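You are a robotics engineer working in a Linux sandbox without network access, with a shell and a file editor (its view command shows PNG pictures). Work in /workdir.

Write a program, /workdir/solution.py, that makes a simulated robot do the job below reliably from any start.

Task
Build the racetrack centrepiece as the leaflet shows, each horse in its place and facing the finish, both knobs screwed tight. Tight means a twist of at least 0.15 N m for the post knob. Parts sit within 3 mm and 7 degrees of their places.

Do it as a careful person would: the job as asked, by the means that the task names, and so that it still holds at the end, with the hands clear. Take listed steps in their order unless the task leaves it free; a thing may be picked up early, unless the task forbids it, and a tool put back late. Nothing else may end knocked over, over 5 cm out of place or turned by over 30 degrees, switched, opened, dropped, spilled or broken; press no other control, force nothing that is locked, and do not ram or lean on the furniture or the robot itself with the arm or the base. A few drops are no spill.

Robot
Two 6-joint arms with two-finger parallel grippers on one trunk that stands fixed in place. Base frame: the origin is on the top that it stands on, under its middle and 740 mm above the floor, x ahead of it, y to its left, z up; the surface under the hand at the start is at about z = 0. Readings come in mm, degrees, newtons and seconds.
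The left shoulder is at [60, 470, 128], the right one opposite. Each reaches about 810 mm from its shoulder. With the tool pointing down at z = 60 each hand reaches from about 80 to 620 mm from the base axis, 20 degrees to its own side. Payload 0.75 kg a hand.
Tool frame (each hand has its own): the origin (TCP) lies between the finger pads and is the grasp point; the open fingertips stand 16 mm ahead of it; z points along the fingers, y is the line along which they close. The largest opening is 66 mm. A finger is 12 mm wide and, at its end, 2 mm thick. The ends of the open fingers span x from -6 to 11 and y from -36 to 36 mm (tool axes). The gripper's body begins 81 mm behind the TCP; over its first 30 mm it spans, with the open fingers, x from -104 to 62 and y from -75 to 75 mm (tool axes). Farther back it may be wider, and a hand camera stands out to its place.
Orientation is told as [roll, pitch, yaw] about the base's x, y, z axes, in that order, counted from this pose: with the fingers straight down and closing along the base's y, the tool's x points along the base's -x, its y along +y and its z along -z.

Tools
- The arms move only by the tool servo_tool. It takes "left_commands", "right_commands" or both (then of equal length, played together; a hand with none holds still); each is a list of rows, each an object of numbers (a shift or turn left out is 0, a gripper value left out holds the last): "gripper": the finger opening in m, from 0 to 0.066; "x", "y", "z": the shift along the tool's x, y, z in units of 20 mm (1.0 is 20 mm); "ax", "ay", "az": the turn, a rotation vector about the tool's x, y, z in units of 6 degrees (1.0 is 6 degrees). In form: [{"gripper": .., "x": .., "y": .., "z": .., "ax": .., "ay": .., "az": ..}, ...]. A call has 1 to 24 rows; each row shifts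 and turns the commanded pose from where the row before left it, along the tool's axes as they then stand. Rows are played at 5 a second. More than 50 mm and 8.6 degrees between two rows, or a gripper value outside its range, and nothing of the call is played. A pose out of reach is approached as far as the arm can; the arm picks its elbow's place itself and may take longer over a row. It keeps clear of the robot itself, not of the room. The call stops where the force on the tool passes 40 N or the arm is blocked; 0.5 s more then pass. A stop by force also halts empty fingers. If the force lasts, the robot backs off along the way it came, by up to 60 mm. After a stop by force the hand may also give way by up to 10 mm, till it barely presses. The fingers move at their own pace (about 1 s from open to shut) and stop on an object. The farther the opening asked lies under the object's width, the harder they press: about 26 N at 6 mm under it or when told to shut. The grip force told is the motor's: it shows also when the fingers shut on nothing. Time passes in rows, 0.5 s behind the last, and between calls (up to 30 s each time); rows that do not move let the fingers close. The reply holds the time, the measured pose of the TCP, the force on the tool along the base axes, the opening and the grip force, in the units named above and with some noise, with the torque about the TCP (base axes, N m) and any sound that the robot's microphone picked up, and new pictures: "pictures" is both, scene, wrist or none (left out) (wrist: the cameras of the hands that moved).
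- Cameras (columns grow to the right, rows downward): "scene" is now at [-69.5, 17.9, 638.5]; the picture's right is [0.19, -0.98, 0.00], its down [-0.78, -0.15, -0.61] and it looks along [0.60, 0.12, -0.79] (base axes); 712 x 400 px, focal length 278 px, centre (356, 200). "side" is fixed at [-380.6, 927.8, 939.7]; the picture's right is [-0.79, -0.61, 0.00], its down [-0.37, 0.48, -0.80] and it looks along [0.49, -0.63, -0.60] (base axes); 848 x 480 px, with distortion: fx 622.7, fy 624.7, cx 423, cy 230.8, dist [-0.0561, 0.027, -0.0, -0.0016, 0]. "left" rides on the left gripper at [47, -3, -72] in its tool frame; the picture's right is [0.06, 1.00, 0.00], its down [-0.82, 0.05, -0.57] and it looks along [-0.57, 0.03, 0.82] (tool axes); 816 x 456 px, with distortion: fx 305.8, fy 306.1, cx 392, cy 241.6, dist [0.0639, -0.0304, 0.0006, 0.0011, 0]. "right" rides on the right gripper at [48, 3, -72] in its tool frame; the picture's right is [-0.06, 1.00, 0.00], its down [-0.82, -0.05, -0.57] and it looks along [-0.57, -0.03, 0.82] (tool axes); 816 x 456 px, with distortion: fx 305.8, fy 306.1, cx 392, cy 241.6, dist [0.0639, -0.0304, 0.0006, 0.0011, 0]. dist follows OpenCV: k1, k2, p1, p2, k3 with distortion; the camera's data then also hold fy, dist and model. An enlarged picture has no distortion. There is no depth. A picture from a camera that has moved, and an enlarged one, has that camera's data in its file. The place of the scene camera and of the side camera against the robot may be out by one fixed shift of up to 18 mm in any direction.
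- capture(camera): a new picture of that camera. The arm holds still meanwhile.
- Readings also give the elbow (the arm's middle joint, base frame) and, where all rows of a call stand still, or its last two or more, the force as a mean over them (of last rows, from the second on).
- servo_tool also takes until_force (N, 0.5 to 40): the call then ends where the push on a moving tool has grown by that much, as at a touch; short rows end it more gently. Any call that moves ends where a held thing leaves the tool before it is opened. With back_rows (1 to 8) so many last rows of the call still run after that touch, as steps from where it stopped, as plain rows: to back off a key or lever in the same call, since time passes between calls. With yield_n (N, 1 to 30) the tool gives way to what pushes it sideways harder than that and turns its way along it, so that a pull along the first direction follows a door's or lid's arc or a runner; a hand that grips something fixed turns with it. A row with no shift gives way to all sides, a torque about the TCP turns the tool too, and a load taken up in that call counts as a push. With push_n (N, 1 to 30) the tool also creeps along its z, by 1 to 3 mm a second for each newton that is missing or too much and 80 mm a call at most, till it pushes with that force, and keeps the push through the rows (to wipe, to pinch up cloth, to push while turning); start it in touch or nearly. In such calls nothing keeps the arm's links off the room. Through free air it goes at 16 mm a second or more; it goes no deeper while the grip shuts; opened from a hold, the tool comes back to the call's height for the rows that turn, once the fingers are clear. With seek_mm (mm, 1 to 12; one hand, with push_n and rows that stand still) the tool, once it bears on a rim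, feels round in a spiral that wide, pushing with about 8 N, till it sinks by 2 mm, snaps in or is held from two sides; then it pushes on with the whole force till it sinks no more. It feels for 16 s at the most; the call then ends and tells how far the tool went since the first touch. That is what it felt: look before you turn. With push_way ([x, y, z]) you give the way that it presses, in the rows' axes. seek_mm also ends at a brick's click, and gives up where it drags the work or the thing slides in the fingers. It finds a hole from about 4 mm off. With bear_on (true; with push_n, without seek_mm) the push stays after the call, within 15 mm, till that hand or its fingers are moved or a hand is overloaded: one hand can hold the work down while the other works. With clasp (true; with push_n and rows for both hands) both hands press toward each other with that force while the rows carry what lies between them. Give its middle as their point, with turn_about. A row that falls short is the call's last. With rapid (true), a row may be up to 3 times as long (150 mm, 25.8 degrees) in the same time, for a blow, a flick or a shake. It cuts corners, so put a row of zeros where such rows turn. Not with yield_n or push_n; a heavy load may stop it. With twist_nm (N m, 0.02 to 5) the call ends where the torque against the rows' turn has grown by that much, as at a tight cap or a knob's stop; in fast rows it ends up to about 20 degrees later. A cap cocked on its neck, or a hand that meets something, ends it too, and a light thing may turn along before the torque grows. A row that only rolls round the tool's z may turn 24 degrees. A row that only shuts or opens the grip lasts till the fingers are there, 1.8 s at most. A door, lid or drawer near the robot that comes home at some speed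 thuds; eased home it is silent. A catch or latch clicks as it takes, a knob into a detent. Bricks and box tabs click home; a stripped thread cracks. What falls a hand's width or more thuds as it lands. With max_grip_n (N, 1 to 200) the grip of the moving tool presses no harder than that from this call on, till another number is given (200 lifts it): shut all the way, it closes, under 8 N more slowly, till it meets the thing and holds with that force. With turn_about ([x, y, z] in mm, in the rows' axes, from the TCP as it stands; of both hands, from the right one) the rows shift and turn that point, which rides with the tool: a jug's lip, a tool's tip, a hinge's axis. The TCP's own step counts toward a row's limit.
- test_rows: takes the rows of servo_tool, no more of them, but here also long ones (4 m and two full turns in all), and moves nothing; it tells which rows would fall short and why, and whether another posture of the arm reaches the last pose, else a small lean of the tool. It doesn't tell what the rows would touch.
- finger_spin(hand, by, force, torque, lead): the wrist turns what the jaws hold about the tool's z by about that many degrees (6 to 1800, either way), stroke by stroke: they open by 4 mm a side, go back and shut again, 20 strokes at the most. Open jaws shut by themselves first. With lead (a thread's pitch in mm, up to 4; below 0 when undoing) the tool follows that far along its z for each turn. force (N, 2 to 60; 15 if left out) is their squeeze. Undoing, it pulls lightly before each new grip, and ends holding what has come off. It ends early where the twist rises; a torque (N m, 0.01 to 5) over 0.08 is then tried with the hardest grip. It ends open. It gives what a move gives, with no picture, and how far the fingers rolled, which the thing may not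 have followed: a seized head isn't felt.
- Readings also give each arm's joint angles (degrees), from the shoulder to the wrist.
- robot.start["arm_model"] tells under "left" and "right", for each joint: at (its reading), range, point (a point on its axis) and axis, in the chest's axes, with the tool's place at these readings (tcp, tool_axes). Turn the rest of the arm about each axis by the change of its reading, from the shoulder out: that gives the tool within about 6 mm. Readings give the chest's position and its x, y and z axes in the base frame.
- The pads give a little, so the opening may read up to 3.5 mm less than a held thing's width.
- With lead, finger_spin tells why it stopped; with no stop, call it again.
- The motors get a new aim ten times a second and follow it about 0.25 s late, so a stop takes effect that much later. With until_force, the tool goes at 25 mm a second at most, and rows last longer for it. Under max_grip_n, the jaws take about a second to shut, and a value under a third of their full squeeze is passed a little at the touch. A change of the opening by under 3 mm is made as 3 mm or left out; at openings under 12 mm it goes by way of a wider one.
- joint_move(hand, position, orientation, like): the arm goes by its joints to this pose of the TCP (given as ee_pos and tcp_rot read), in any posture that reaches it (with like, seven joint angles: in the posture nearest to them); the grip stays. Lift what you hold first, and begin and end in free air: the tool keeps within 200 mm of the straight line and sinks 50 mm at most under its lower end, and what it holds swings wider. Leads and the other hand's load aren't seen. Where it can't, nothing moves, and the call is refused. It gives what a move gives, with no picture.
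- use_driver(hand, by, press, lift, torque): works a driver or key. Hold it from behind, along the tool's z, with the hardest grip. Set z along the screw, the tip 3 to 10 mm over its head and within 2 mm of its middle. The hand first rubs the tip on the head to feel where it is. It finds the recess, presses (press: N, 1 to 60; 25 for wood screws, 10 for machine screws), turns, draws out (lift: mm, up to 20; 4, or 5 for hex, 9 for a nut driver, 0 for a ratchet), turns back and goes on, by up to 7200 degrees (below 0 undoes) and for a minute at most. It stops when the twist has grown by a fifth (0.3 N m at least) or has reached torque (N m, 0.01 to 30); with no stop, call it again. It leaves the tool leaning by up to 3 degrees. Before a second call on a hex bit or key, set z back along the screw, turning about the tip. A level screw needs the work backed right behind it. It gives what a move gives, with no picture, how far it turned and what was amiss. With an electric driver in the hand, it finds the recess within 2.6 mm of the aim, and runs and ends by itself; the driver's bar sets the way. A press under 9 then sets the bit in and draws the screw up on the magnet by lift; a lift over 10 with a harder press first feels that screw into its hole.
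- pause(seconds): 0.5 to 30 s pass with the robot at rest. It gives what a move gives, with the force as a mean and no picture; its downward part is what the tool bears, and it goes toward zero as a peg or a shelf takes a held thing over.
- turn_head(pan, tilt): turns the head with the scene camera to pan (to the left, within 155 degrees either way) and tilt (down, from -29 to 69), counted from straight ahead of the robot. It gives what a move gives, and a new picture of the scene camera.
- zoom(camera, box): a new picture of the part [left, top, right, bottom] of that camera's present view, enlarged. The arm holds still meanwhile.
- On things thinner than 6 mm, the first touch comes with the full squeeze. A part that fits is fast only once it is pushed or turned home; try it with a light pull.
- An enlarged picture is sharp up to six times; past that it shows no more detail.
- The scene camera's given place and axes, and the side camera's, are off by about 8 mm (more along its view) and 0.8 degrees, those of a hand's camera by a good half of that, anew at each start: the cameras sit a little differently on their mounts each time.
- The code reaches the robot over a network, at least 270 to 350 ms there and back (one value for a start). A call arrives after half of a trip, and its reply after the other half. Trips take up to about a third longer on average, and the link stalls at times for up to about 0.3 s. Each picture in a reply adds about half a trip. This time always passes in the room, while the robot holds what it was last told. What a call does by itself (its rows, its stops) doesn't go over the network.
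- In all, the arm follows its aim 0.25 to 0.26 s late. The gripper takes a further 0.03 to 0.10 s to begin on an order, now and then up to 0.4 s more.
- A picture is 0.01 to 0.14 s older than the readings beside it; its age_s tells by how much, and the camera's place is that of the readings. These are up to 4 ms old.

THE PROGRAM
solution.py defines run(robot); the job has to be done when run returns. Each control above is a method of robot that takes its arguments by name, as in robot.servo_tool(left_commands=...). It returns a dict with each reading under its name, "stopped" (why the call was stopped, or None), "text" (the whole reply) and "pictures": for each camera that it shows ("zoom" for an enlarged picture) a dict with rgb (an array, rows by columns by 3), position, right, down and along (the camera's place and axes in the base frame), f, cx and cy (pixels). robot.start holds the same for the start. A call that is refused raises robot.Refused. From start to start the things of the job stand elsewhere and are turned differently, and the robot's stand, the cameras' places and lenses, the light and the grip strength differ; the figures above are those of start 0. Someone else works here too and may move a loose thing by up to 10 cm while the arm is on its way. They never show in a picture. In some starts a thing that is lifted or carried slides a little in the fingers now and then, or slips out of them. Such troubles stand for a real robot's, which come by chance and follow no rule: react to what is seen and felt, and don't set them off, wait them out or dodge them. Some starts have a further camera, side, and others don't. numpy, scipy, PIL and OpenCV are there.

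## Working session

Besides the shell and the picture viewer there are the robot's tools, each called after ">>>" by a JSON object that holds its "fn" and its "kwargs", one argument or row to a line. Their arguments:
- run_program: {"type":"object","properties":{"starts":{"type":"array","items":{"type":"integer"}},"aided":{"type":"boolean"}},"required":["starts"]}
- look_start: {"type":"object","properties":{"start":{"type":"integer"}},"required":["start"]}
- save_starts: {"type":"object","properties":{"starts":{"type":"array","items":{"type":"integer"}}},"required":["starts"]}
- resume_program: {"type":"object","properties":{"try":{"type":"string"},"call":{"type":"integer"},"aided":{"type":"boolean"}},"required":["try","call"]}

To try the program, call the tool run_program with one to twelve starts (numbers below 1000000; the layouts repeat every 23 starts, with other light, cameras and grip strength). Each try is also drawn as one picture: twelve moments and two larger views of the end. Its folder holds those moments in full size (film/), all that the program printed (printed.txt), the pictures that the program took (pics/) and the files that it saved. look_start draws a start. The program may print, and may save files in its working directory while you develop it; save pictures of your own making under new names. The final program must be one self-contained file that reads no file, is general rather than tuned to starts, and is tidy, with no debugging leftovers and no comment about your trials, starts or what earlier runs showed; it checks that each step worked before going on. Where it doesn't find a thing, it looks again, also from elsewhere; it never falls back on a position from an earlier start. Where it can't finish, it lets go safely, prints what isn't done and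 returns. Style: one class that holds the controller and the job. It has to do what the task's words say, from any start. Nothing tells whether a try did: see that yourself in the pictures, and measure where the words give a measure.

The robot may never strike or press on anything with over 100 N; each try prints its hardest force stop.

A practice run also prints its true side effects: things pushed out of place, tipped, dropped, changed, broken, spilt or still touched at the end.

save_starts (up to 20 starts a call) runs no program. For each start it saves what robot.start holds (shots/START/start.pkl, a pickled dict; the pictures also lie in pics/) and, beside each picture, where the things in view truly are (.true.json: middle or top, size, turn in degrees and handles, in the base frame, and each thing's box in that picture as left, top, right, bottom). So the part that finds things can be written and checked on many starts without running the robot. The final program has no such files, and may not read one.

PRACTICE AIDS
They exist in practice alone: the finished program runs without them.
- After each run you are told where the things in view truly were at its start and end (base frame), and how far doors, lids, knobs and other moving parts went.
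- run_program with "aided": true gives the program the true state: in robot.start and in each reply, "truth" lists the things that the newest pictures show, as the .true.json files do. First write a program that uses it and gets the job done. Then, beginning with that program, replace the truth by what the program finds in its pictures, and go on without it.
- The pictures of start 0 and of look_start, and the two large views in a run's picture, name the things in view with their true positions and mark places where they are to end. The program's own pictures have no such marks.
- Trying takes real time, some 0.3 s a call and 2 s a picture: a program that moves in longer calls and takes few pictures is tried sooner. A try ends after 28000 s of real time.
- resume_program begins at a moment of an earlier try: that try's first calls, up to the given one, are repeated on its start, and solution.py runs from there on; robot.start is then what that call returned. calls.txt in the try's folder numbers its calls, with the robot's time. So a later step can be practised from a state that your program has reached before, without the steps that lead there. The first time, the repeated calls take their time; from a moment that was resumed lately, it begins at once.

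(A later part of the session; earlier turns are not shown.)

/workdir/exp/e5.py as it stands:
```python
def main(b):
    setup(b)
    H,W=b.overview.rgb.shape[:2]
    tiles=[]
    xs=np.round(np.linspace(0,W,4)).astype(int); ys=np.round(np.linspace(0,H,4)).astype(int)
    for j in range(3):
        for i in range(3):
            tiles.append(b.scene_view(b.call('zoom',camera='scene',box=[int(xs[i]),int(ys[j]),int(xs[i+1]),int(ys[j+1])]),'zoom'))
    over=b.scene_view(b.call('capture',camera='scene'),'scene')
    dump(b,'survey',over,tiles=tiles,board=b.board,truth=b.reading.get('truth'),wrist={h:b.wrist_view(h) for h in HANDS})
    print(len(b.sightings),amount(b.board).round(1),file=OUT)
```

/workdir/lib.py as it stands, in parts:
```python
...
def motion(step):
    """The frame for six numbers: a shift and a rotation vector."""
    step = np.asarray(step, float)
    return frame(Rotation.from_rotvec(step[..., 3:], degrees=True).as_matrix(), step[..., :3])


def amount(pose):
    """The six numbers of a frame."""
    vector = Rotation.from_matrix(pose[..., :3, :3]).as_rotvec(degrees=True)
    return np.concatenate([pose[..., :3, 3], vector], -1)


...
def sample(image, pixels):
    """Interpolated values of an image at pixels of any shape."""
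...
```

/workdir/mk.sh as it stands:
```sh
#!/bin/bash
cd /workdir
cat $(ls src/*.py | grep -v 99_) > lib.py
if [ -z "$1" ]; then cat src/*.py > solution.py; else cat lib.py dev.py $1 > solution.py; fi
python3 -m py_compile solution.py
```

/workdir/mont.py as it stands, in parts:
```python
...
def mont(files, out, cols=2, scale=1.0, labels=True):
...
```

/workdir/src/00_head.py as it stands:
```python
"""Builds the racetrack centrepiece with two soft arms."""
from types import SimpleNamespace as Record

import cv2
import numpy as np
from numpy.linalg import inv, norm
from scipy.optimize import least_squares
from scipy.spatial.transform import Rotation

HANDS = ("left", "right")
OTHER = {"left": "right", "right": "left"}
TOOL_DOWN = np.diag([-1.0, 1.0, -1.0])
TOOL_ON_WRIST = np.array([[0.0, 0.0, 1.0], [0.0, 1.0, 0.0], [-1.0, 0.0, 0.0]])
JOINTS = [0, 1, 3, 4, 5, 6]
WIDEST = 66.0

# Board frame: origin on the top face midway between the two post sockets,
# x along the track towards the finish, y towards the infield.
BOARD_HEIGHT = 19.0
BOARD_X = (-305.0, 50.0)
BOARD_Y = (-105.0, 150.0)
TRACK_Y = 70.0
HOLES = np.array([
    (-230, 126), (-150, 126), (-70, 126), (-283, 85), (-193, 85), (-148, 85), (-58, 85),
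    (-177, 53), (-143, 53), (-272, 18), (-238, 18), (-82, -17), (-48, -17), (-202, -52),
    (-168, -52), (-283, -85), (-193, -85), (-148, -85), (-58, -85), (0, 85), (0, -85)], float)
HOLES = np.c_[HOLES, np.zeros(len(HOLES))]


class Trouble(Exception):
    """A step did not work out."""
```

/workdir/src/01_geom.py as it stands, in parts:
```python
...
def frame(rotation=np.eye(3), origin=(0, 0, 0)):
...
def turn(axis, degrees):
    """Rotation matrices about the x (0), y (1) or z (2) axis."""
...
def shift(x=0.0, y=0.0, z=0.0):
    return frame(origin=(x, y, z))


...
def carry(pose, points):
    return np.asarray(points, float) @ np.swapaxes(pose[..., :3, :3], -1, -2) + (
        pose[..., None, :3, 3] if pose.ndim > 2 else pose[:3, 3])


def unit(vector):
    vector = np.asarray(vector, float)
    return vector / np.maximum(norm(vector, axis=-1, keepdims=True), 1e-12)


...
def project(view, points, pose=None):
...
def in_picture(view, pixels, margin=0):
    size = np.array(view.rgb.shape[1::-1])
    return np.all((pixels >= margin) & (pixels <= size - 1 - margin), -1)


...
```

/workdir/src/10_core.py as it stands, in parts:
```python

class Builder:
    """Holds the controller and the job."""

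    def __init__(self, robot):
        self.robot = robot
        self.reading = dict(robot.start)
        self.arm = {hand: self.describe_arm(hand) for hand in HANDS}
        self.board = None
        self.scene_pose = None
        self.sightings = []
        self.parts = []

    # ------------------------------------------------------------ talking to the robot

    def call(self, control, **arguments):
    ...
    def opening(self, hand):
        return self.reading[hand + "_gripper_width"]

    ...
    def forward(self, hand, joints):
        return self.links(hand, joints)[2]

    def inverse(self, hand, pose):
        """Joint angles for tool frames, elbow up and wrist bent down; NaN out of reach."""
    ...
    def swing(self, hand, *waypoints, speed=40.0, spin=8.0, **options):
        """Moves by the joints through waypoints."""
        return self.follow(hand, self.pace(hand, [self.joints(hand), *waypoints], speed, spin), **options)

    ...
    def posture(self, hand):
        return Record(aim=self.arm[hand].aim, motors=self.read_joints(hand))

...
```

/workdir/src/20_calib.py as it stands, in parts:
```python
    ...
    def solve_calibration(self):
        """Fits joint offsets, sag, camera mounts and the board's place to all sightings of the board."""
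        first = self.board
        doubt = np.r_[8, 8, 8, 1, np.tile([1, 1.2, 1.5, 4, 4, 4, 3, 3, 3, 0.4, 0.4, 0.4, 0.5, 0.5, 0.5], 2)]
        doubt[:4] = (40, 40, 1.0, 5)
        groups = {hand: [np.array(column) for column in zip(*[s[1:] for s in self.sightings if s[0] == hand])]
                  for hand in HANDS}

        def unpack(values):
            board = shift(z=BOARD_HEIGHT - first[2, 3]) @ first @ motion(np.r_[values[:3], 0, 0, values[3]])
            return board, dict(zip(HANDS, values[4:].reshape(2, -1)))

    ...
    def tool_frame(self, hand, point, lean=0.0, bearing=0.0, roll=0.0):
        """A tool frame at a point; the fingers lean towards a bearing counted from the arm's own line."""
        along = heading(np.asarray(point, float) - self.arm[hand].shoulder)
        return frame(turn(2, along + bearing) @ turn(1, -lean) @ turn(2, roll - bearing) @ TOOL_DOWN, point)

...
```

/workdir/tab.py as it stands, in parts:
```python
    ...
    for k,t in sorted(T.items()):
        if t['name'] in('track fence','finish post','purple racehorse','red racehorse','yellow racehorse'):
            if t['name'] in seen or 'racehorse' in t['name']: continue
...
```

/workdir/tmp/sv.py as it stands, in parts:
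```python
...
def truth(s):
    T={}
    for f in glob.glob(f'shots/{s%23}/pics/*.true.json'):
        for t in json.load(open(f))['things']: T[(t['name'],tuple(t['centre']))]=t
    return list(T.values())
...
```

```bash
cd /workdir && python3 - <<'E'
import re
s=open('src/00_head.py').read()
s=s.replace("from scipy.spatial.transform","from scipy.spatial import ConvexHull\nfrom scipy.spatial.transform")
s=s.replace("WIDEST = 66.0\n","WIDEST = 66.0\nFINGERTIPS = 16.0\n")
s=s.replace("BOARD_HEIGHT = 19.0\nBOARD_X = (-305.0, 50.0)\nBOARD_Y = (-105.0, 150.0)","BOARD_HEIGHT = 18.0\nPEG = 11.0\nBOARD_X = (-310.0, 50.0)\nBOARD_Y = (-110.0, 150.0)")
open('src/00_head.py','w').write(s)
s=open('src/01_geom.py').read()
i=s.index('class Builder')
open('src/09_class.py','w').write(s[i:]) if 0 else None
s=open('src/20_calib.py').read()
s=s.replace("4, 4, 4, 3, 3, 3, 0.4","4, 4, 4, 4, 4, 7, 0.4")
open('src/20_calib.py','w').write(s)
E
grep -n "class Builder" src/*.py
cat > src/02_shapes.py <<'E'
# ---------------------------------------------------------------- shapes, as unions of convex solids

def block(xs, ys, zs):
    return np.array([(x, y, z) for x in xs for y in ys for z in zs], float)


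def plate(profile, half):
    return np.array([(x, y, z) for x, z in profile for y in (-half, half)], float)


def lathe(profile, x=0.0, y=0.0, sides=20):
    ring = np.radians(np.arange(sides) * 360 / sides)
    gain = 2 / (1 + np.cos(np.pi / sides))
    return np.array([(x + gain * r * np.cos(a), y + gain * r * np.sin(a), z) for r, z in profile for a in ring])


def dome(radius, centre, latitudes):
    return [(radius * np.cos(a), centre + radius * np.sin(a)) for a in np.radians(latitudes)]


def peg(x=0.0):
    return "wood", lathe([(3, 0), (3, 1.3 - PEG), (1.7, -PEG)], x, sides=10)


def faces(points):
    """The outward planes of a convex solid."""
    planes = ConvexHull(points).equations
    return planes[np.sort(np.unique(planes.round(3) + 0.0, axis=0, return_index=True)[1])]


def bulk(points):
    """The planes of a simple solid, filled up to a common count, for collision checks."""
    planes = faces(points)
    return planes[np.arange(10) % len(planes)]


def make_shape(*solids, coarse=None):
    """A shape from (paint, corners) pairs; coarse gives simple solids round it in place of its bounding box."""
    edges, sides, paints = [], [], []
    for paint, points in solids:
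        hull = ConvexHull(points)
        for facet, neighbours in enumerate(hull.neighbors):
            for corner, other in enumerate(neighbours):
                if facet < other and hull.equations[facet, :3] @ hull.equations[other, :3] < 0.99999:
                    edges.append(points[np.delete(hull.simplices[facet], corner)])
                    sides.append(hull.equations[[facet, other]])
                    paints.append(paint)
    planes = [faces(points) for _, points in solids]
    corners = np.concatenate([points for _, points in solids])
    low, high = corners.min(0), corners.max(0)
    return Record(
        solids=[points for _, points in solids], corners=corners, middle=(low + high) / 2, radius=norm(high - low) / 2,
        edges=np.array(edges), sides=np.array(sides), paints=np.array(paints),
        planes=np.concatenate(planes), starts=np.cumsum([0] + [len(p) for p in planes[:-1]]),
        bulk=np.array([bulk(points) for points in coarse or [block(*zip(low, high))]]))


def simple_shape(paint, *solids):
    return make_shape(*[(paint, points) for points in solids], coarse=solids)


def skin(corners, spacing=15.0):
    """Points over the faces of a solid whose eight corners are in the order of a block's."""
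    points = corners.reshape(2, 2, 2, 3)
    for axis in range(3):
        near, far = np.moveaxis(points, axis, 0)
        count = int(norm(far - near, axis=-1).max() / spacing) + 2
        points = np.moveaxis(np.linspace(near, far, count), 0, axis)
    outside = np.ones(points.shape[:3], bool)
    outside[1:-1, 1:-1, 1:-1] = False
    return points[outside]


def finger_solids(opening):
    """Each finger as two tapering pieces; a section is z, its x range and its y range from the inner face's tip."""
    sections = [(FINGERTIPS, (-6, 6), (0, 2)), (-30, (-21, 21), (3.3, 23)), (-72, (-27, 27), (6.3, 32))]
    return [np.array([(s[1][i], side * (opening / 2 + s[2][j]), s[0]) for i in (0, 1) for j in (0, 1) for s in pair])
            for side in (-1, 1) for pair in zip(sections, sections[1:])]


PALM = [block((-26, 26), (-75, 75), (-112, -70)), block((-12, 12), (-12, 12), (-72, -58)),
        block((26, 62), (-16, 16), (-104, -68)), block((-104, -55), (-22, 22), (-140, -84)),
        block((-60, 34), (-34, 34), (-160, -108)), block((-32, 32), (-34, 34), (-225, -160))]
PALM_SKIN = [skin(solid, 18) for solid in PALM]
PALM_SHAPE = simple_shape("black", *PALM[:2], *PALM[3:])


@cache
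def fingers(opening):
    shape = simple_shape("black", *finger_solids(opening))
    shape.skins = [skin(solid, 12) for solid in shape.solids]
    return shape


def horse_shape(colour):
    pieces = [
        [(-39, 35.5), (-36, 38.5), (-23, 40), (-18.5, 38), (-22.5, 32.5), (-30, 31.5)],
        [(-37, 46.5), (-29.5, 41), (-27, 38), (-36, 38.5)],
        [(-22.5, 32.5), (-18.5, 38), (2, 37), (19, 31.5), (17.5, 20.5), (-13, 17), (-19, 20.5)],
        [(2, 37), (16, 46), (25, 47.5), (30, 46), (22.5, 36.5), (19, 31.5)],
        [(25, 47.5), (29.5, 52), (30, 46)],
        [(22.5, 36.5), (30, 46), (37, 37.5), (38.5, 35), (36, 31.5), (32, 32)],
        [(17.5, 27), (24.5, 25), (22.5, 20), (17.5, 20.5)], [(24.5, 25), (37, 15.5), (35.5, 12), (22.5, 20)],
        [(10, 19), (17.5, 20.5), (20, 14), (14, 15)], [(20, 14), (11, 7.5), (8.5, 11), (14, 15)],
        [(-11, 17.5), (-13, 15.5), (-19, 13), (-23.5, 15), (-18.5, 18)], [(-19, 13), (-23.5, 7), (-27, 8), (-23.5, 15)],
        [(-22, 29), (-19, 20.5), (-28, 18.5), (-30, 23.5)], [(-28, 18.5), (-35, 13), (-38, 16), (-30, 23.5)]]
    return make_shape(*[(colour, plate(piece, 6)) for piece in pieces],
                      (colour, block((-30, 30), (-7, 7), (0, 6))), peg(-17), peg(17))


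def make_kind(shape, symmetry, holds, paint):
    """A kind of part. Its frame stands on what it is plugged into; a hold is (x, z, width, depth of the tips)."""
    return Record(shape=shape, symmetry=frame(turn(2, np.arange(symmetry) * 360 / symmetry)), round=symmetry > 4,
                  holds=holds, paint=paint, foot=-shape.corners[:, 2].min())


KINDS = {colour + " horse": make_kind(horse_shape(colour), 1, [(0, 26, 12, 4)], colour)
         for colour in ("purple", "yellow", "blue", "red")}
KINDS["fence"] = make_kind(make_shape(
    ("white", block((-58, 58), (-5, 5), (24, 34))), ("white", block((-45, 45), (-2.5, 2.5), (10, 15))),
    *[("white", block((x - 4.5, x + 4.5), (-4.5, 4.5), (0, 24))) for x in (-45, 45)], peg(-45), peg(45)),
    2, [(0, 28, 10, 7)], "white")
KINDS["bush"] = make_kind(make_shape(
    ("leaves", lathe(dome(14, 25.5, (-65, -45, -22, 0, 22, 45, 65, 85)))), ("white", lathe([(9, 0), (11, 14)])), peg()),
    24, [(0, 25.5, 28, 8)], "leaves")
KINDS["podium"] = make_kind(make_shape(("black", lathe([(19, 0), (19, 20)])), peg()), 24, [(0, 11, 38, 5)], "black")
KINDS["trophy"] = make_kind(make_shape(
    ("gold", lathe([(11, 0), (11, 4), (3, 7)])), ("gold", lathe([(3, 5), (3, 20)])),
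    ("gold", lathe([(4, 18), (10, 24), (13, 32), (13, 42)]))), 24, [(0, 35, 26, 6)], "gold")
KINDS["post"] = make_kind(make_shape(
    ("white", block((-8, 8), (-8, 8), (0, 90))), ("white", block((-5, 5), (-5, 5), (-PEG, 0))),
    ("steel", lathe([(3, 90), (3, 120)], sides=10))), 4, [(0, 64, 16, 4), (0, 48, 16, 4)], "white")
KINDS["banner"] = make_kind(make_shape(("red", block((-96, 96), (-9, 9), (0, 26)))), 2,
                            [(0, 13, 18, 5), (-30, 13, 18, 5), (30, 13, 18, 5)], "red")
KINDS["knob"] = make_kind(make_shape(
    ("gold", lathe([(12.5, 11)] + dome(12.5, 18.5, (0, 25, 50, 80)))), ("gold", lathe([(7, 0), (7, 12)]))),
    24, [(0, 17, 25, 6)], "gold")

BOARD = make_shape(("wood", block(BOARD_X, BOARD_Y, (-BOARD_HEIGHT, 0))))
TRAY = make_shape(("wood", block((-100, 100), (-100, 100), (-BOARD_HEIGHT, 0))))
LEAFLET = make_shape(("white", plate([(0, 0), (3, 0), (125, 270), (122, 271)], 210) @ turn(2, 90).T),
                     coarse=[plate([(-3, 0), (190, 0), (130, 275), (119, 275)], 212) @ turn(2, 90).T])
TABLE = simple_shape("table", block((-3000, 3000), (-3000, 3000), (-100, 0)))
# Kept clear, counted from the board: the wall behind it and the bench space of the kit beside it.
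SURROUNDINGS = simple_shape(
    "table", block((-3000, 3000), (388, 600), (-20, 1500)), block((440, 900), (190, 400), (-20, 290)),
    lathe([(32, -20), (28, 175)], 487, 65, 8), lathe([(40, -20), (40, 0)], 493, -65, 8),
    lathe([(22, 0), (22, 190)], 493, -65, 8), block((570, 900), (-120, 130), (-20, 70)))
ARM_BASE = simple_shape("black", lathe([(110, 0), (110, 22)], sides=8), lathe([(72, 0), (66, 85)], sides=8),
                        lathe([(56, 0), (56, 165)], sides=8), block((-200, 0), (-70, 70), (0, 75)))
POLE = simple_shape("black", lathe([(52, 0), (52, 45)], 5, 0, 8),
                    np.r_[block((-25, 35), (-30, 30), (0,)), block((-130, -30), (-50, 50), (700,))])


E
sed -i 's/^from types import/from functools import cache\nfrom types import/' src/00_head.py
cat > src/03_vision.py <<'E'
# ---------------------------------------------------------------- laying shapes over pictures

def enters(shape, pose, origin, targets, margin=0.0):
    """Where each ray from the origin first meets a shape, as a share of the way to its target; inf for a miss."""
    planes = shape.planes @ inv(pose)
    height = planes[:, :3] @ origin + planes[:, 3] - margin
    slope = (targets - origin) @ planes[:, :3].T
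    with np.errstate(divide="ignore", invalid="ignore"):
        share = -height / slope
    first = np.maximum.reduceat(np.where(slope < 0, share, 0), shape.starts, 1)
    last = np.minimum.reduceat(np.where(slope >= 0, share, np.inf), shape.starts, 1)
    return np.where(first < last, first, np.inf).min(1)


def in_sight(origin, points, screens):
    """Which points none of the (shape, pose, margin) screens hides."""
    free = np.ones(len(points), bool)
    if len(points):
        rays = unit(points - origin)
        for shape, pose, margin in screens:
            centre = carry(pose, shape.middle) - origin
            near = free & (norm(centre - rays * np.maximum(rays @ centre, 0)[:, None], axis=1) < shape.radius + margin)
            if near.any():
                free[near] = enters(shape, pose, origin, points[near], margin) > 1
    return free


def outline(shape, pose, view, screens=(), count=320):
    """Points on what the view shows of a shape's outline, with their outward directions."""
    camera = view.pose[:3, 3]
    facing = shape.sides @ np.r_[carry(inv(pose), camera), 1] > 0
    rim = np.flatnonzero(facing[:, 0] != facing[:, 1])
    ends = carry(pose, shape.edges[rim])
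    along = ends[:, 1] - ends[:, 0]
    reach = np.cumsum(norm(np.cross(along, unit(ends[:, 0] - camera)), axis=1))
    spacing = max(reach[-1] / count, 0.8)
    marks = np.arange(spacing / 2, reach[-1], spacing)
    edge = np.searchsorted(reach, marks)
    points = ends[edge, 1] - along[edge] * ((reach[edge] - marks) / np.diff(reach, prepend=0)[edge])[:, None]
    outward = unit(np.cross(along[edge], points - camera))
    outward *= np.sign(np.sum(outward * (shape.sides[rim[edge], :, :3].sum(1) @ pose[:3, :3].T), 1))[:, None]
    keep = np.isinf(enters(shape, pose, camera, points + 0.4 * outward))
    whole = max(keep.sum(), 1)
    keep &= in_picture(view, project(view, points), 4) & (unit(points - camera) @ view.pose[:3, 2] > 0.55)
    keep[keep] = in_sight(camera, points[keep], screens)
    return Record(points=points[keep], outward=outward[keep], along=unit(along[edge][keep]),
                  paints=shape.paints[rim[edge]][keep], share=keep.sum() / whole, spacing=spacing)


E
cat > src/30_plan.py <<'E'
    # ------------------------------------------------------------ keeping clear

    def arm_shapes(self, hand):
        """The arm as it stands, as (shape, pose) pairs."""
        arm = self.arm[hand]
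        elbow, wrist, tool = self.links(hand, self.joints(hand))
        shapes = [(PALM_SHAPE, tool), (fingers(round(self.opening(hand))), tool)]
        for start, end, shape in ((arm.shoulder, elbow, UPPER_ARM), (elbow, wrist, FOREARM)):
            x, y = unit(end - start), unit(np.cross((0, 0, 1), wrist - arm.shoulder))
            shapes.append((shape, frame(np.c_[x, y, np.cross(x, y)], start)))
        return shapes

    def floors(self):
        return [(TABLE, np.eye(4)), (BOARD, self.board)] + [(TRAY, tray) for tray in self.trays.values()]

    def fixtures(self):
        return ([(LEAFLET, self.leaflet), (POLE, np.eye(4))]
                + [(ARM_BASE, shift(*self.arm[hand].shoulder[:2])) for hand in HANDS])

    def lying_about(self, without=()):
        return [(part.kind.shape, part.pose) for part in self.parts
                if part.pose is not None and not any(part is other for other in without)]

    def world(self, hand, without=(), other_parked=False):
        """The planes of all that this hand has to keep clear of."""
        def planes(shapes):
            return np.concatenate([shape.bulk @ inv(pose) for shape, pose in shapes])

        loose = self.lying_about(without) + [(SURROUNDINGS, self.bench)]
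        other = [] if other_parked else self.arm_shapes(OTHER[hand])
        return Record(floors=planes(self.floors()), things=planes(loose + self.fixtures() + other),
                      by_links=planes(loose + self.fixtures()[:2] + other))

    @staticmethod
    def gaps(solids, poses, groups, most=60.0):
        """For each pose, the least distance from groups of points that ride with it to any of the solids."""
        least = np.full(len(poses), most)
        for points in groups:
            middle = (points.min(0) + points.max(0)) / 2
            rough = (solids[..., :3] @ carry(poses, middle[None])[:, 0].T + solids[..., 3:]).max(1).T
            pose, solid = np.nonzero(rough - norm(points - middle, axis=1).max() < least[:, None])
            planes = (solids[solid] @ poses[pose]).astype(np.float32)
            spots = np.c_[points, np.ones(len(points))].astype(np.float32).T
            heights = (planes.reshape(-1, 4) @ spots).reshape(len(pose), solids.shape[1], len(points))
            np.minimum.at(least, pose, heights.max(1).min(1))
        return least

    def clearances(self, hand, world, joints, opening, load=None):
        """Columns: fingers to floors, fingers to things, palm and links to floors, to things, to the arm itself."""
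        arm = self.arm[hand]
        elbow, wrist, tool = self.links(hand, joints)
        tips = fingers(round(opening)).skins + ([] if load is None else [load])
        balls = np.linspace(np.broadcast_to(arm.shoulder, elbow.shape), elbow, 7)[2:], np.linspace(elbow, wrist, 7)[1:]
        links = (np.concatenate(balls) @ world.by_links[..., :3].reshape(-1, 3).T + world.by_links[..., 3].ravel())
        links = links.reshape(links.shape[:2] + world.by_links.shape[:2]).max(3).min((0, 2)) - 38
        corners = carry(tool, np.concatenate([PALM[0], PALM[2], PALM[3]]))
        own = []
        for start, end, radius in ((arm.shoulder, elbow, 36), (elbow, wrist, 24)):
            start, axis = np.broadcast_to(start, end.shape)[:, None], (end - start)[:, None]
            share = np.clip(np.sum((corners - start) * axis, -1) / np.sum(axis * axis, -1), 0, 1)
            own.append(norm(corners - start - share[..., None] * axis, axis=-1).min(1) - radius)
        return np.stack([self.gaps(world.floors, tool, tips, 80.0), self.gaps(world.things, tool, tips),
                         self.gaps(world.floors, tool, PALM_SKIN),
                         np.minimum(self.gaps(world.things, tool, PALM_SKIN), links), np.min(own, 0)], 1)

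    def strain(self, hand, joints):
        """How awkward a posture is; inf where the arm cannot be trusted to take it."""
        arm = self.arm[hand]
        joints = np.asarray(joints, float)
        motors = joints - arm.offsets
        fold = motors[..., 2] - arm.bend
        low, high = arm.limits + [[25], [-25]] * np.array([1, 0.2, 0.3, 3.2, 0.1, 0.2])
        with np.errstate(invalid="ignore"):
            fine = np.all((motors > low) & (motors < high), -1) & (motors[..., 4] > 20) & (fold > 17)
        cost = ((np.maximum(45 - fold, 0) / 20) ** 2 + (np.maximum(np.abs(motors[..., 4] - 75) - 30, 0) / 20) ** 2
                + (motors[..., 3] / 75) ** 2 + (motors[..., 5] / 220) ** 2 + (np.maximum(fold - 140, 0) / 20) ** 2)
        return np.where(fine, cost, np.inf)

    def raised(self, hand, joints, height):
        """The posture with the tool that much higher, drawn in as far as the arm needs."""
        arm = self.arm[hand]
        pose = shift(z=height) @ self.forward(hand, joints)
        wrist = pose[:3, 3] - pose[:3, 2] * arm.hand - arm.shoulder
        longest = max(580, norm(wrist - (0, 0, height)))
        excess = max(norm(wrist[:2]) - np.sqrt(max(longest ** 2 - wrist[2] ** 2, 0)), 0)
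        return self.inverse(hand, shift(*(-excess * unit(wrist[:2]))) @ pose)

    def route(self, hand, goal, world, opening, load=None):
        """Waypoints of joint angles that lead to the goal with room to spare, or None."""
        start = self.joints(hand)
        ends = self.clearances(hand, world, np.array([start, goal]), opening, load)
        places = self.forward(hand, np.array([start, goal]))[:, :3, 3]
        scale = np.array([9, 8, 6, 2.5, 3, 1.5])
        known = {}

        def leg_room(a, b):
            key = a.tobytes() + b.tobytes()
            if key not in known:
                steps = np.linspace(a, b, int(norm((b - a) * scale) / 22) + 2)
                away = norm(self.forward(hand, steps)[:, None, :3, 3] - places, axis=2)
                eased = np.minimum(ends - 2, 0.7 * ends)[None] + 0.22 * np.maximum(away - 25, 0)[..., None]
                needed = np.minimum(eased.min(1), (65, 28, 55, 28, 6))
                known[key] = (self.clearances(hand, world, steps, opening, load) - needed).min()
            return known[key]

        def options(joints):
            raised = [self.raised(hand, joints, height) for height in (35, 70, 120, 190, 270)]
            return [[]] + [[q] for q in raised if np.isfinite(self.strain(hand, q))]

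        middles = [[]]
        for waist, roll in ((start, start), (goal, goal), ((start + goal) / 2,) * 2, (start, goal), (goal, start)):
            for reach, height in ((330, 260), (330, 380), (460, 300)):
                middle = self.inverse(hand, self.tool_frame(hand, self.arm[hand].shoulder * (1, 1, 0) + (reach, 0, height), 15))
                middles.append([np.r_[waist[0], middle[1:5], roll[5]]])
        paths = [[start, *a, *m, *b, goal] for a in options(start) for m in middles for b in options(goal)]
        paths.sort(key=lambda path: norm(np.diff(path, axis=0) * scale, axis=1).sum() + 20 * len(path))
        for spare in (0, -5, -12):
            for path in paths:
                if all(leg_room(a, b) > spare for a, b in zip(path, path[1:])):
                    return path[1:]
        return None

    def travel(self, hand, goal, opening=None, **options):
        """Takes the hand, with what it holds, through free air to a posture."""
        held = self.arm[hand].held
        width = max(self.opening(hand), opening or 0)
        load = None if held is None else carry(held.in_hand, held.part.kind.shape.corners)
        path = self.route(hand, goal, self.world(hand, [held.part] if held else []), width, load)
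        if path is None:
            raise Trouble(f"no free way for the {hand} arm")
        reply = self.swing(hand, *path, grip=opening, **options)
        if reply["stopped"]:
            raise Trouble(f"the {hand} arm was stopped on its way")
        return reply

E
python3 - <<'E'
s=open('/workdir/src/02_shapes.py').read()
s=s.replace('POLE = simple_shape','UPPER_ARM = simple_shape("black", block((-30, 330), (-55, 40), (-36, 36)))\nFOREARM = simple_shape("black", block((-35, 325), (-42, 42), (-34, 34)))\nPOLE = simple_shape').replace("(-55, 40), (-36, 36)","(-42, 42), (-50, 50)")
open('/workdir/src/02_shapes.py','w').write(s)
s=open('/workdir/src/10_core.py').read()
s=s.replace("        self.parts = []\n","        self.parts = []\n        self.trays = {}\n        self.bench = self.leaflet = None\n")
open('/workdir/src/10_core.py','w').write(s)
E
./mk.sh exp/e5.py; cat > tmp/ov.py <<'E'
import sys; sys.path.insert(0,'tmp'); sys.path.insert(0,'.')
from sv import *
def draw(view,items,screens=(),box=None,scale=1,gain=1,pad=14,count=320,size=None):
    """items: (shape,pose[,colour]); crop round the first item unless box given"""
    if box is None:
        px=project(view,carry(items[0][1],items[0][0].corners)); lo=px.min(0)-pad; hi=px.max(0)+pad
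        H,W=view.rgb.shape[:2]; box=np.r_[np.clip(lo,0,(W-8,H-8)),np.clip(hi,8,(W,H))].astype(int)
    if size: scale=min(size[0]/(box[2]-box[0]),size[1]/(box[3]-box[1]))
    im=view.rgb[box[1]:box[3],box[0]:box[2],::-1]
    if gain!=1: im=(255*np.clip(im/255*gain,0,1)**0.8).astype(np.uint8)
    im=cv2.resize(im,None,fx=scale,fy=scale,interpolation=cv2.INTER_CUBIC)
    for it in items:
        o=outline(it[0],it[1],view,screens if len(it)<4 else (),count)
        for p in (project(view,o.points)-box[:2]+.5)*scale-.5: cv2.circle(im,(int(round(p[0])),int(round(p[1]))),0 if scale<2.5 else 1,it[2] if len(it)>2 else (255,255,0),-1)
    return im
E
cat > tmp/t1.py <<'E'
from ov import *
L=lambda n:pickle.load(open(f'runs/005_start0/v_{n}.pkl','rb'))
ims=[]
for n in ('fence_above','racehorse_above','red race_own','finish post_own'):
    a=L(n); ims.append(draw(a['view'],[(fingers(round(a['w'])),a['tool']),(PALM_SHAPE,a['tool'],(0,255,255))],box=(0,0,816,456),gain=2,count=900)); print(a['w'])
mont(ims,'tmp/a.png',2)
E
cd /workdir && python3 tmp/t1.py
```

```text
src/10_core.py:2:class Builder:
33.9
35.8
12.8
15.0Traceback (most recent call last):
  File "<stdin>", line 8, in <module>
ValueError: substring not found
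```

View /workdir/tmp/a.png

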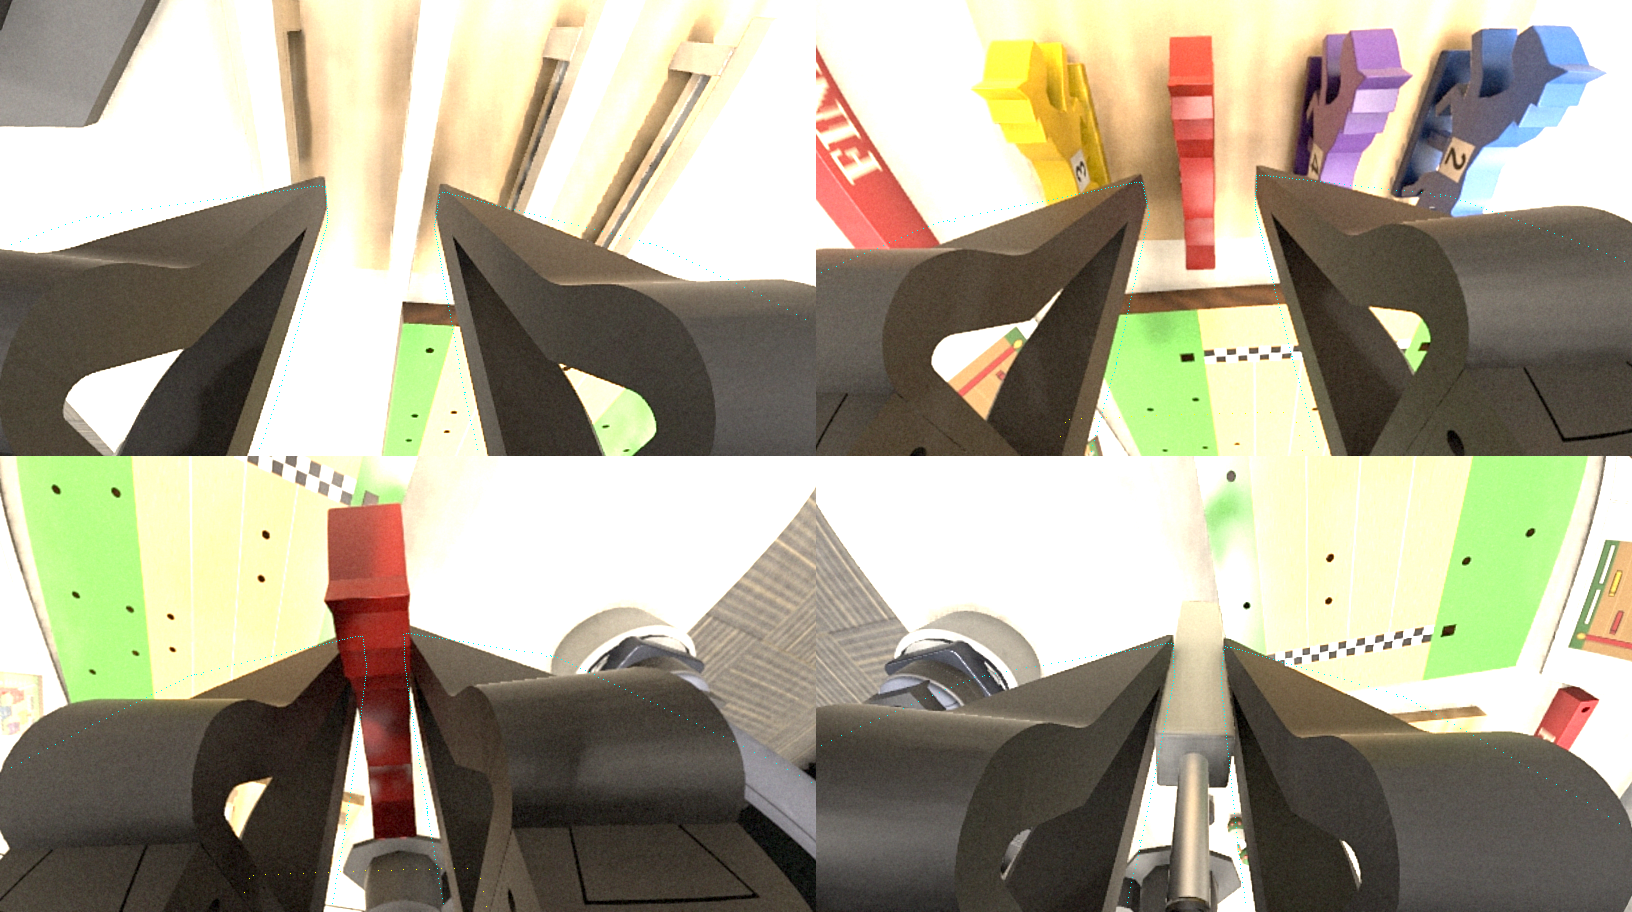

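```bash
cd /workdir && python3 - <<'E'
s=open('src/20_calib.py').read()
s=s.replace("4, 4, 4, 3, 3, 3, 0.4","4, 4, 4, 4, 4, 7, 0.4")
open('src/20_calib.py','w').write(s)
s=open('src/02_shapes.py').read()
s=s.replace("""[(FINGERTIPS, (-6, 6), (0, 2)), (-30, (-21, 21), (3.3, 23)), (-72, (-27, 27), (6.3, 32))]""",
"""[(FINGERTIPS, (-5.5, 7), (0, 2)), (-34, (-20, 23), (3.6, 24)), (-44, (-22, 31), (4.3, 32)),
                (-72, (-26, 33), (6.3, 33))]""").replace("two tapering","three tapering")
open('src/02_shapes.py','w').write(s)
E
cat >> src/03_vision.py <<'E'
def paint_match(rgb, paints):
    return np.ones(rgb.shape[:-1])


def edge_lines(view, shape, pose, screens, reach, count):
    """Looks across a shape's outline in a view; gives the edges met, in mm outwards, and how much each counts."""
    rim = outline(shape, pose, view, screens, count)
    if len(rim.points) < 6:
        return None
    pixels = project(view, rim.points)
    along = unit(project(view, rim.points + 0.1 * rim.along) - pixels)
    across = along[:, ::-1] * (1, -1)
    scale = np.sum((project(view, rim.points + 0.1 * rim.outward) - pixels) * across, 1) / 0.1
    across, scale = across * np.sign(scale)[:, None], np.maximum(np.abs(scale), 0.05)
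    half = int(min(reach * np.median(scale), 45)) + 6
    steps = np.arange(-half, half + 1.0)
    spots = pixels[:, None] + steps[:, None] * across[:, None]
    colours = sum(sample(view.rgb, spots + side * along[:, None]).astype(np.float32) for side in (-1.2, 0, 1.2)) / 3
    colours = (colours[:, :-2] + 2 * colours[:, 1:-1] + colours[:, 2:]) / 4
    jump = norm(colours[:, 2:] - colours[:, :-2], axis=2)
    before, here, after = jump[:, 1:-3], jump[:, 2:-2], jump[:, 3:-1]
    inner, outer = colours[:, :-6], colours[:, 6:]
    contrast = here / ((inner + outer).mean(2) / 2 + 30)
    weight = ((here > before) & (here >= after)) * contrast ** 2 / (contrast ** 2 + 0.07 ** 2)
    weight *= paint_match(inner, rim.paints) * in_picture(view, spots[:, 4:-4], 2)
    place = (steps[4:-4] + 0.5 * (before - after) / np.minimum(before - 2 * here + after, -1e-6)) / scale[:, None]
    best = np.argsort(-weight, 1)[:, :6]
    rim.place, rim.weight = np.take_along_axis(place, best, 1), np.take_along_axis(weight, best, 1)
    rim.grain = np.maximum(0.4, 0.8 / scale)
    return rim


def settle(slopes, place, weight, grain, prior, reach):
    """The step, in units of its doubt, that brings the outline onto the most edges."""
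    def support(steps, blur):
        gap = place - (steps @ slopes.T)[..., None]
        return weight * np.exp(-0.5 * gap ** 2 / (grain[:, None] ** 2 + blur ** 2))

    def worth(steps, blur):
        return support(steps, blur).max(-1).sum(-1) - 0.01 * len(slopes) * np.sum((steps + prior) ** 2, -1)

    trials = SCATTER[:int(np.clip(reach * 30, 8, len(SCATTER))), :slopes.shape[1]]
    trials = trials * min(1, reach / 2.5 / np.sqrt(np.mean(np.sum(slopes ** 2, 1))))
    steps = trials[np.argsort(-worth(trials, reach / 7))[:4]]
    for blur in np.geomspace(reach / 5, 0.1, 7):
        shares = support(steps, blur)
        shares /= shares.sum(-1, keepdims=True) + 0.15
        trust = 0.15 / (grain ** 2 + blur ** 2)
        stiffness = np.einsum("kn,ni,nj->kij", shares.sum(-1) * trust, slopes, slopes) + np.eye(slopes.shape[1])
        pull = ((shares * place).sum(-1) * trust) @ slopes - prior
        steps = np.linalg.solve(stiffness, pull[..., None])[..., 0]
    best = worth(steps, 0).argmax()
    return steps[best], support(steps[best], 0.3).max(-1), inv(stiffness[best])


def fit_shape(shape, pose, looks, doubt, pivot=None, passes=3, count=260):
    """Moves a shape onto its outline in (view, screens) looks.

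    doubt holds six spreads, in mm and degrees, along and about the axes of the pivot frame."""
    pivot = shift(*carry(pose, shape.middle)) if pivot is None else pivot
    doubt = np.asarray(doubt, float)
    free = doubt > 0
    reach = 2.5 * np.hypot(doubt[:3].max(), np.radians(doubt[3:].max()) * shape.radius * 0.8)
    total, found = np.zeros(6), Record(pose=pose, score=0.0, share=0.0, spread=doubt, scores=[])
    for _ in range(passes):
        rims = [edge_lines(view, shape, found.pose, screens, reach, count) for view, screens in looks]
        seen = [rim for rim in rims if rim is not None]
        if not seen:
            return Record(pose=pose, score=0.0, share=0.0, spread=doubt, scores=[])
        points, outward, place, weight, grain = (np.concatenate([getattr(rim, name) for rim in seen])
                                                 for name in ("points", "outward", "place", "weight", "grain"))
        points, outward = carry(inv(pivot), points) - total[:3], outward @ pivot[:3, :3]
        slopes = (np.c_[outward, np.radians(np.cross(points, outward))] * doubt)[:, free]
        step, support, spread = settle(slopes, place, weight, grain, total[free] / doubt[free], reach)
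        total[free] += step * doubt[free]
        found.pose, found.score = pivot @ motion(total) @ inv(pivot) @ pose, support.mean()
        found.share, found.spread = max(rim.share for rim in seen), np.zeros(6)
        found.spread[free] = np.sqrt(np.diag(spread)) * doubt[free]
        found.scores = [part.mean() for part in np.split(support, np.cumsum([len(rim.points) for rim in seen])[:-1])]
        reach = max(reach / 2.5, 1.5)
    return found


E
python3 - <<'E'
s=open('/workdir/src/03_vision.py').read()
s=s.replace("def enters(","SCATTER = np.r_[np.zeros((1, 6)), np.random.default_rng(0).normal(size=(239, 6))]\n\n\ndef enters(",1)
open('/workdir/src/03_vision.py','w').write(s)
E
./mk.sh exp/e5.py
cat >> tmp/ov.py <<'E'
NAMES={'track fence':'fence','finish post':'post','finish banner':'banner','rose bush':'bush','podium':'podium','gold trophy':'trophy','post knob':'knob'}
def kname(t): return NAMES.get(t['name'],t['name'].replace('race',''))
def tpose(t):
    k=KINDS[kname(t)]
    return frame(turn(2,t['yaw'])@turn(1,t['tilt']),t['centre'])@shift(*-k.shape.middle)
E
cat > tmp/t2.py <<'E'
from ov import *
import time
ims=[]
for s in (23,28,31):
    d=load(s); v=d['big']; seen=set()
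    for t in truth(s):
        n=kname(t); k=KINDS[n]; P=tpose(t)
        scr=[(BOARD,d['board'],0)]+[(KINDS[kname(u)].shape,tpose(u),1) for u in truth(s) if u is not t and u['centre']!=t['centre']]
        if t['centre'][2]>k.shape.radius*0+ (np.ptp(k.shape.corners[:,2])/2+3): scr.append((TABLE,shift(z=17.5),0))
        t0=time.time(); f=fit_shape(k.shape,P,[(v,scr)],(4,4,0,0,0,0 if k.round and not t['tilt'] else 3)); dt=time.time()-t0
        e=carry(f.pose,k.shape.middle)-t['centre']
        if s==23: print(s,n,e[:2],'yaw',amount(f.pose@inv(P))[5].round(1),'score %.2f share %.2f'%(f.score,f.share),f.spread[[0,1,5]],'%.3f'%dt)
        if n.split()[-1] not in seen:
            seen.add(n.split()[-1]); ims.append(draw(v,[(k.shape,f.pose)],scr,size=(245,300),pad=6,gain=1.2))
mont(ims,'tmp/a.png',8)
E
python3 tmp/t2.py
```

```text
23 fence [ 8.95 -1.57] yaw -1.7 score 0.62 share 0.89 [0.21 0.49 0.31] 0.016
23 fence [-1.65 -2.45] yaw -1.4 score 0.43 share 0.89 [0.28 0.65 0.41] 0.014
23 fence [-1.73 -0.4 ] yaw -1.4 score 0.48 share 0.87 [0.27 0.51 0.43] 0.013
23 fence [-2.03 -1.22] yaw -1.1 score 0.46 share 0.87 [0.3  0.65 0.46] 0.013
23 red horse [-1.2  -4.29] yaw -1.2 score 0.81 share 0.73 [0.42 0.33 0.87] 0.009
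23 blue horse [-1.59 -2.27] yaw -1.1 score 0.86 share 0.70 [0.37 0.34 0.83] 0.008
23 yellow horse [-1.84 -4.77] yaw -0.9 score 0.77 share 0.70 [0.43 0.37 0.91] 0.009
23 purple horse [-2.06 -2.72] yaw -0.9 score 0.81 share 0.73 [0.41 0.34 0.89] 0.008
23 post [ 6.89 -8.03] yaw -6.0 score 0.63 share 0.88 [0.31 0.42 1.8 ] 0.018
23 post [ 6.24 -8.52] yaw -4.2 score 0.61 share 0.86 [0.4  0.44 2.35] 0.019
23 banner [-3.2  -6.88] yaw -0.7 score 0.82 share 1.00 [0.19 0.33 0.19] 0.026
23 bush [-2.91 -1.49] yaw 0.0 score 0.51 share 1.00 [0.27 0.26 0.  ] 0.013
23 bush [-3.16 -0.46] yaw -0.0 score 0.48 share 1.00 [0.23 0.26 0.  ] 0.012
23 podium [-2.79  1.57] yaw -0.0 score 0.83 share 1.00 [0.17 0.17 0.  ] 0.015
23 trophy [ 3.7  -4.35] yaw -0.0 score 0.23 share 1.00 [0.56 0.36 0.  ] 0.017
23 knob [-0.18 -2.51] yaw 0.2 score 0.27 share 1.00 [0.45 0.61 2.25] 0.011
```

View /workdir/tmp/a.png

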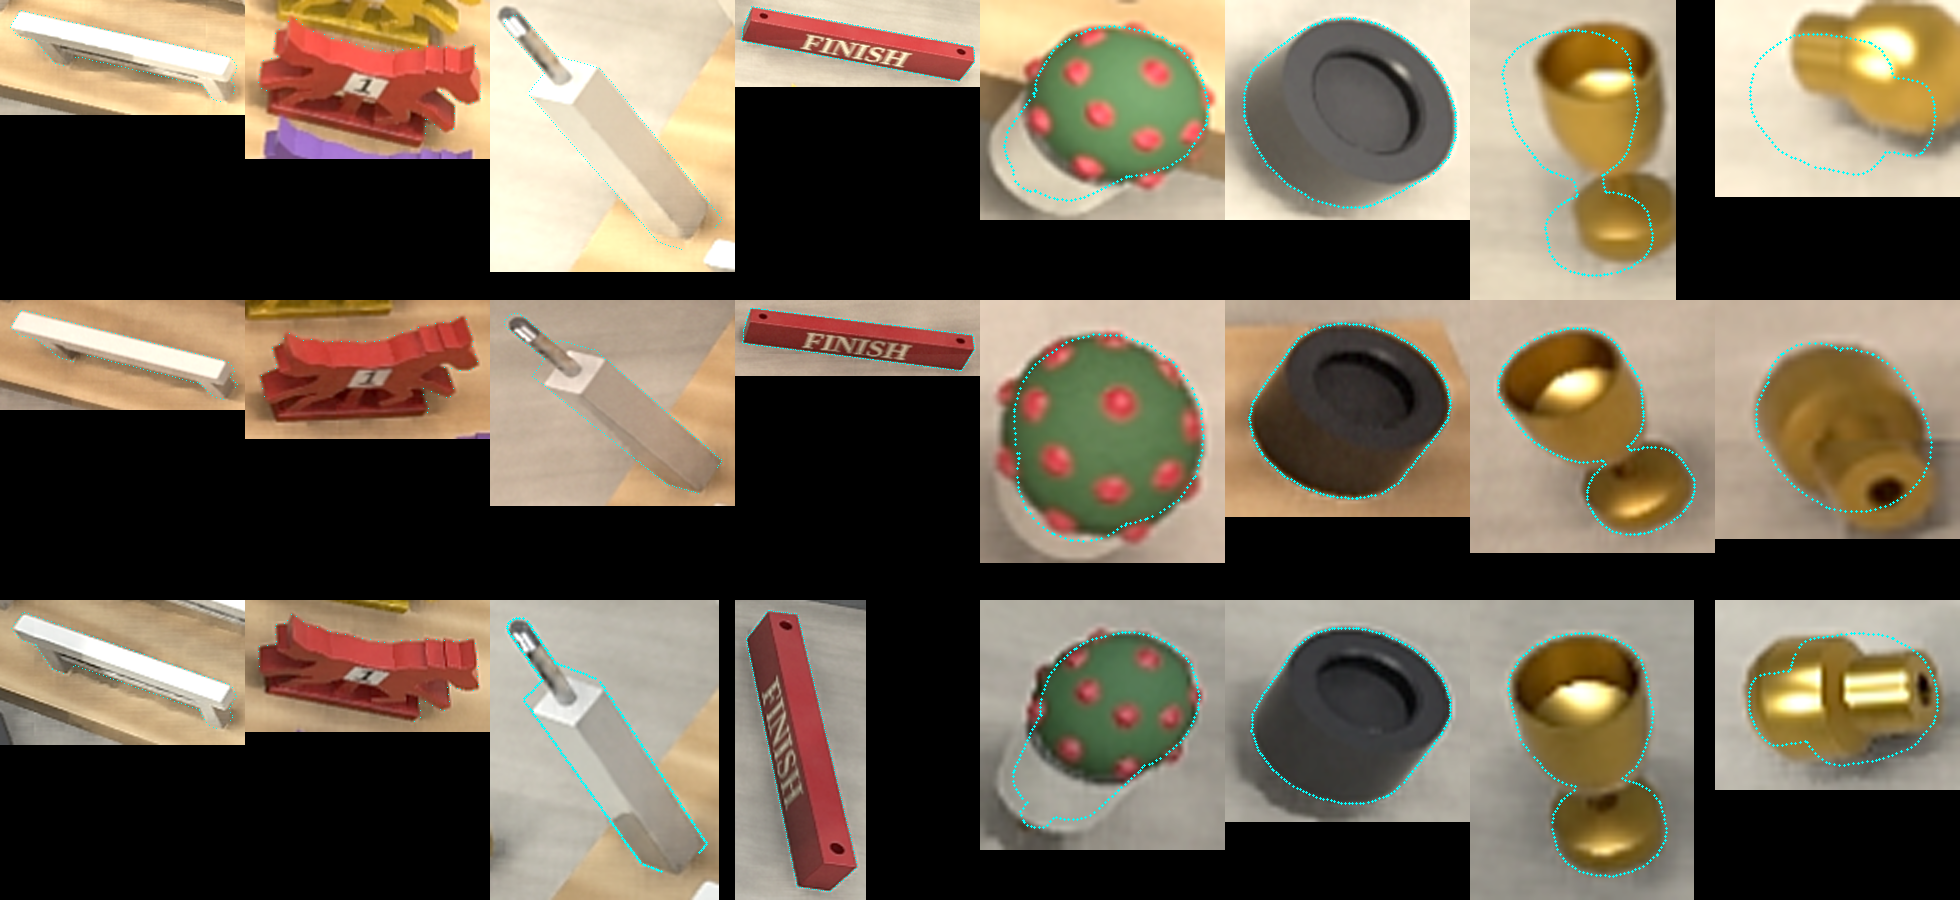

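```bash
cd /workdir && cat > tmp/t3.py <<'E'
from ov import *
for s in range(23,34):
    d=load(s); v=d['big']; A=[];Bq=[]
    for t in truth(s):
        n=kname(t); k=KINDS[n]; P=tpose(t)
        if n in('bush','knob','post'): continue
        scr=[(TABLE,shift(z=17.5),0)] if t['centre'][2]>(np.ptp(k.shape.corners[:,2])/2+3) else []
        f=max((fit_shape(k.shape,shift(a,b)@P,[(v,scr)],(4,4,0,0,0,0 if k.round else 3)) for a in (-8,0,8) for b in (-8,0,8)),key=lambda f:f.score)
        if f.score>.6: A.append(t['centre'][:2]); Bq.append(carry(f.pose,k.shape.middle)[:2])
    A,Bq=np.array(A),np.array(Bq)
    r=least_squares(lambda p:(((A-(330,0))@turn(2,p[2])[:2,:2].T)*(1+p[3]/100)+p[:2]+(330,0)-Bq).ravel(),np.zeros(4),loss='soft_l1')
    st=pickle.load(open(f'runs/007_start{s}/state_cal.pkl','rb'))
    print(s,len(A),'dx dy rot scale%',r.x,'rms %.2f'%np.std(r.fun),'z %.1f'%d['board'][2,3],st['arm']['left'].offsets[:3],st['arm']['right'].offsets[:3])
E
python3 tmp/t3.py
```

```text
23 8 dx dy rot scale% [ 2.27 -3.03 -1.05 -0.15] rms 0.37 z 19.1 [ 2.5   0.52 -0.47] [-1.14  0.74 -0.94]
24 11 dx dy rot scale% [ 5.5  -1.33 -0.51 -0.01] rms 0.33 z 20.0 [-0.52 -0.17  0.35] [-1.41 -0.32  0.09]
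25 11 dx dy rot scale% [ 4.55 -5.33 -0.23 -0.29] rms 0.48 z 18.8 [ 0.55  0.58 -0.97] [ 1.82  0.78 -0.56]
26 10 dx dy rot scale% [-0.13 -1.25 -0.03 -0.03] rms 0.25 z 19.9 [-0.32  0.04 -0.32] [ 0.82 -0.32  0.44]
27 10 dx dy rot scale% [ 0.8  -0.25  0.13 -0.14] rms 0.42 z 19.4 [-0.6   0.05  0.03] [ 0.2   0.09 -0.05]
28 11 dx dy rot scale% [ 2.2  -2.21 -0.09 -0.25] rms 1.58 z 19.1 [-0.41  0.    0.1 ] [ 0.69  0.31 -0.1 ]
29 9 dx dy rot scale% [ 3.07  0.18  0.63 -0.21] rms 3.24 z 19.6 [-1.16 -0.34  0.21] [0.5  0.08 0.01]
30 9 dx dy rot scale% [10.6   0.55  0.24 -0.16] rms 0.41 z 19.7 [-0.29  0.52 -0.86] [ 0.84  0.29 -0.5 ]
31 11 dx dy rot scale% [ 0.49 -1.08 -0.11 -0.39] rms 0.48 z 18.9 [ 0.97  0.76 -0.68] [ 0.26  0.1  -0.15]
32 10 dx dy rot scale% [-6.03  1.17  0.09 -0.06] rms 2.00 z 19.9 [-0.08 -0.44  0.57] [-0.32 -0.59  0.52]
33 7 dx dy rot scale% [-2.64 -3.35 -0.41 -0.02] rms 0.25 z 20.2 [-0.84 -0.22  0.01] [-0.13 -0.35  0.24]
```

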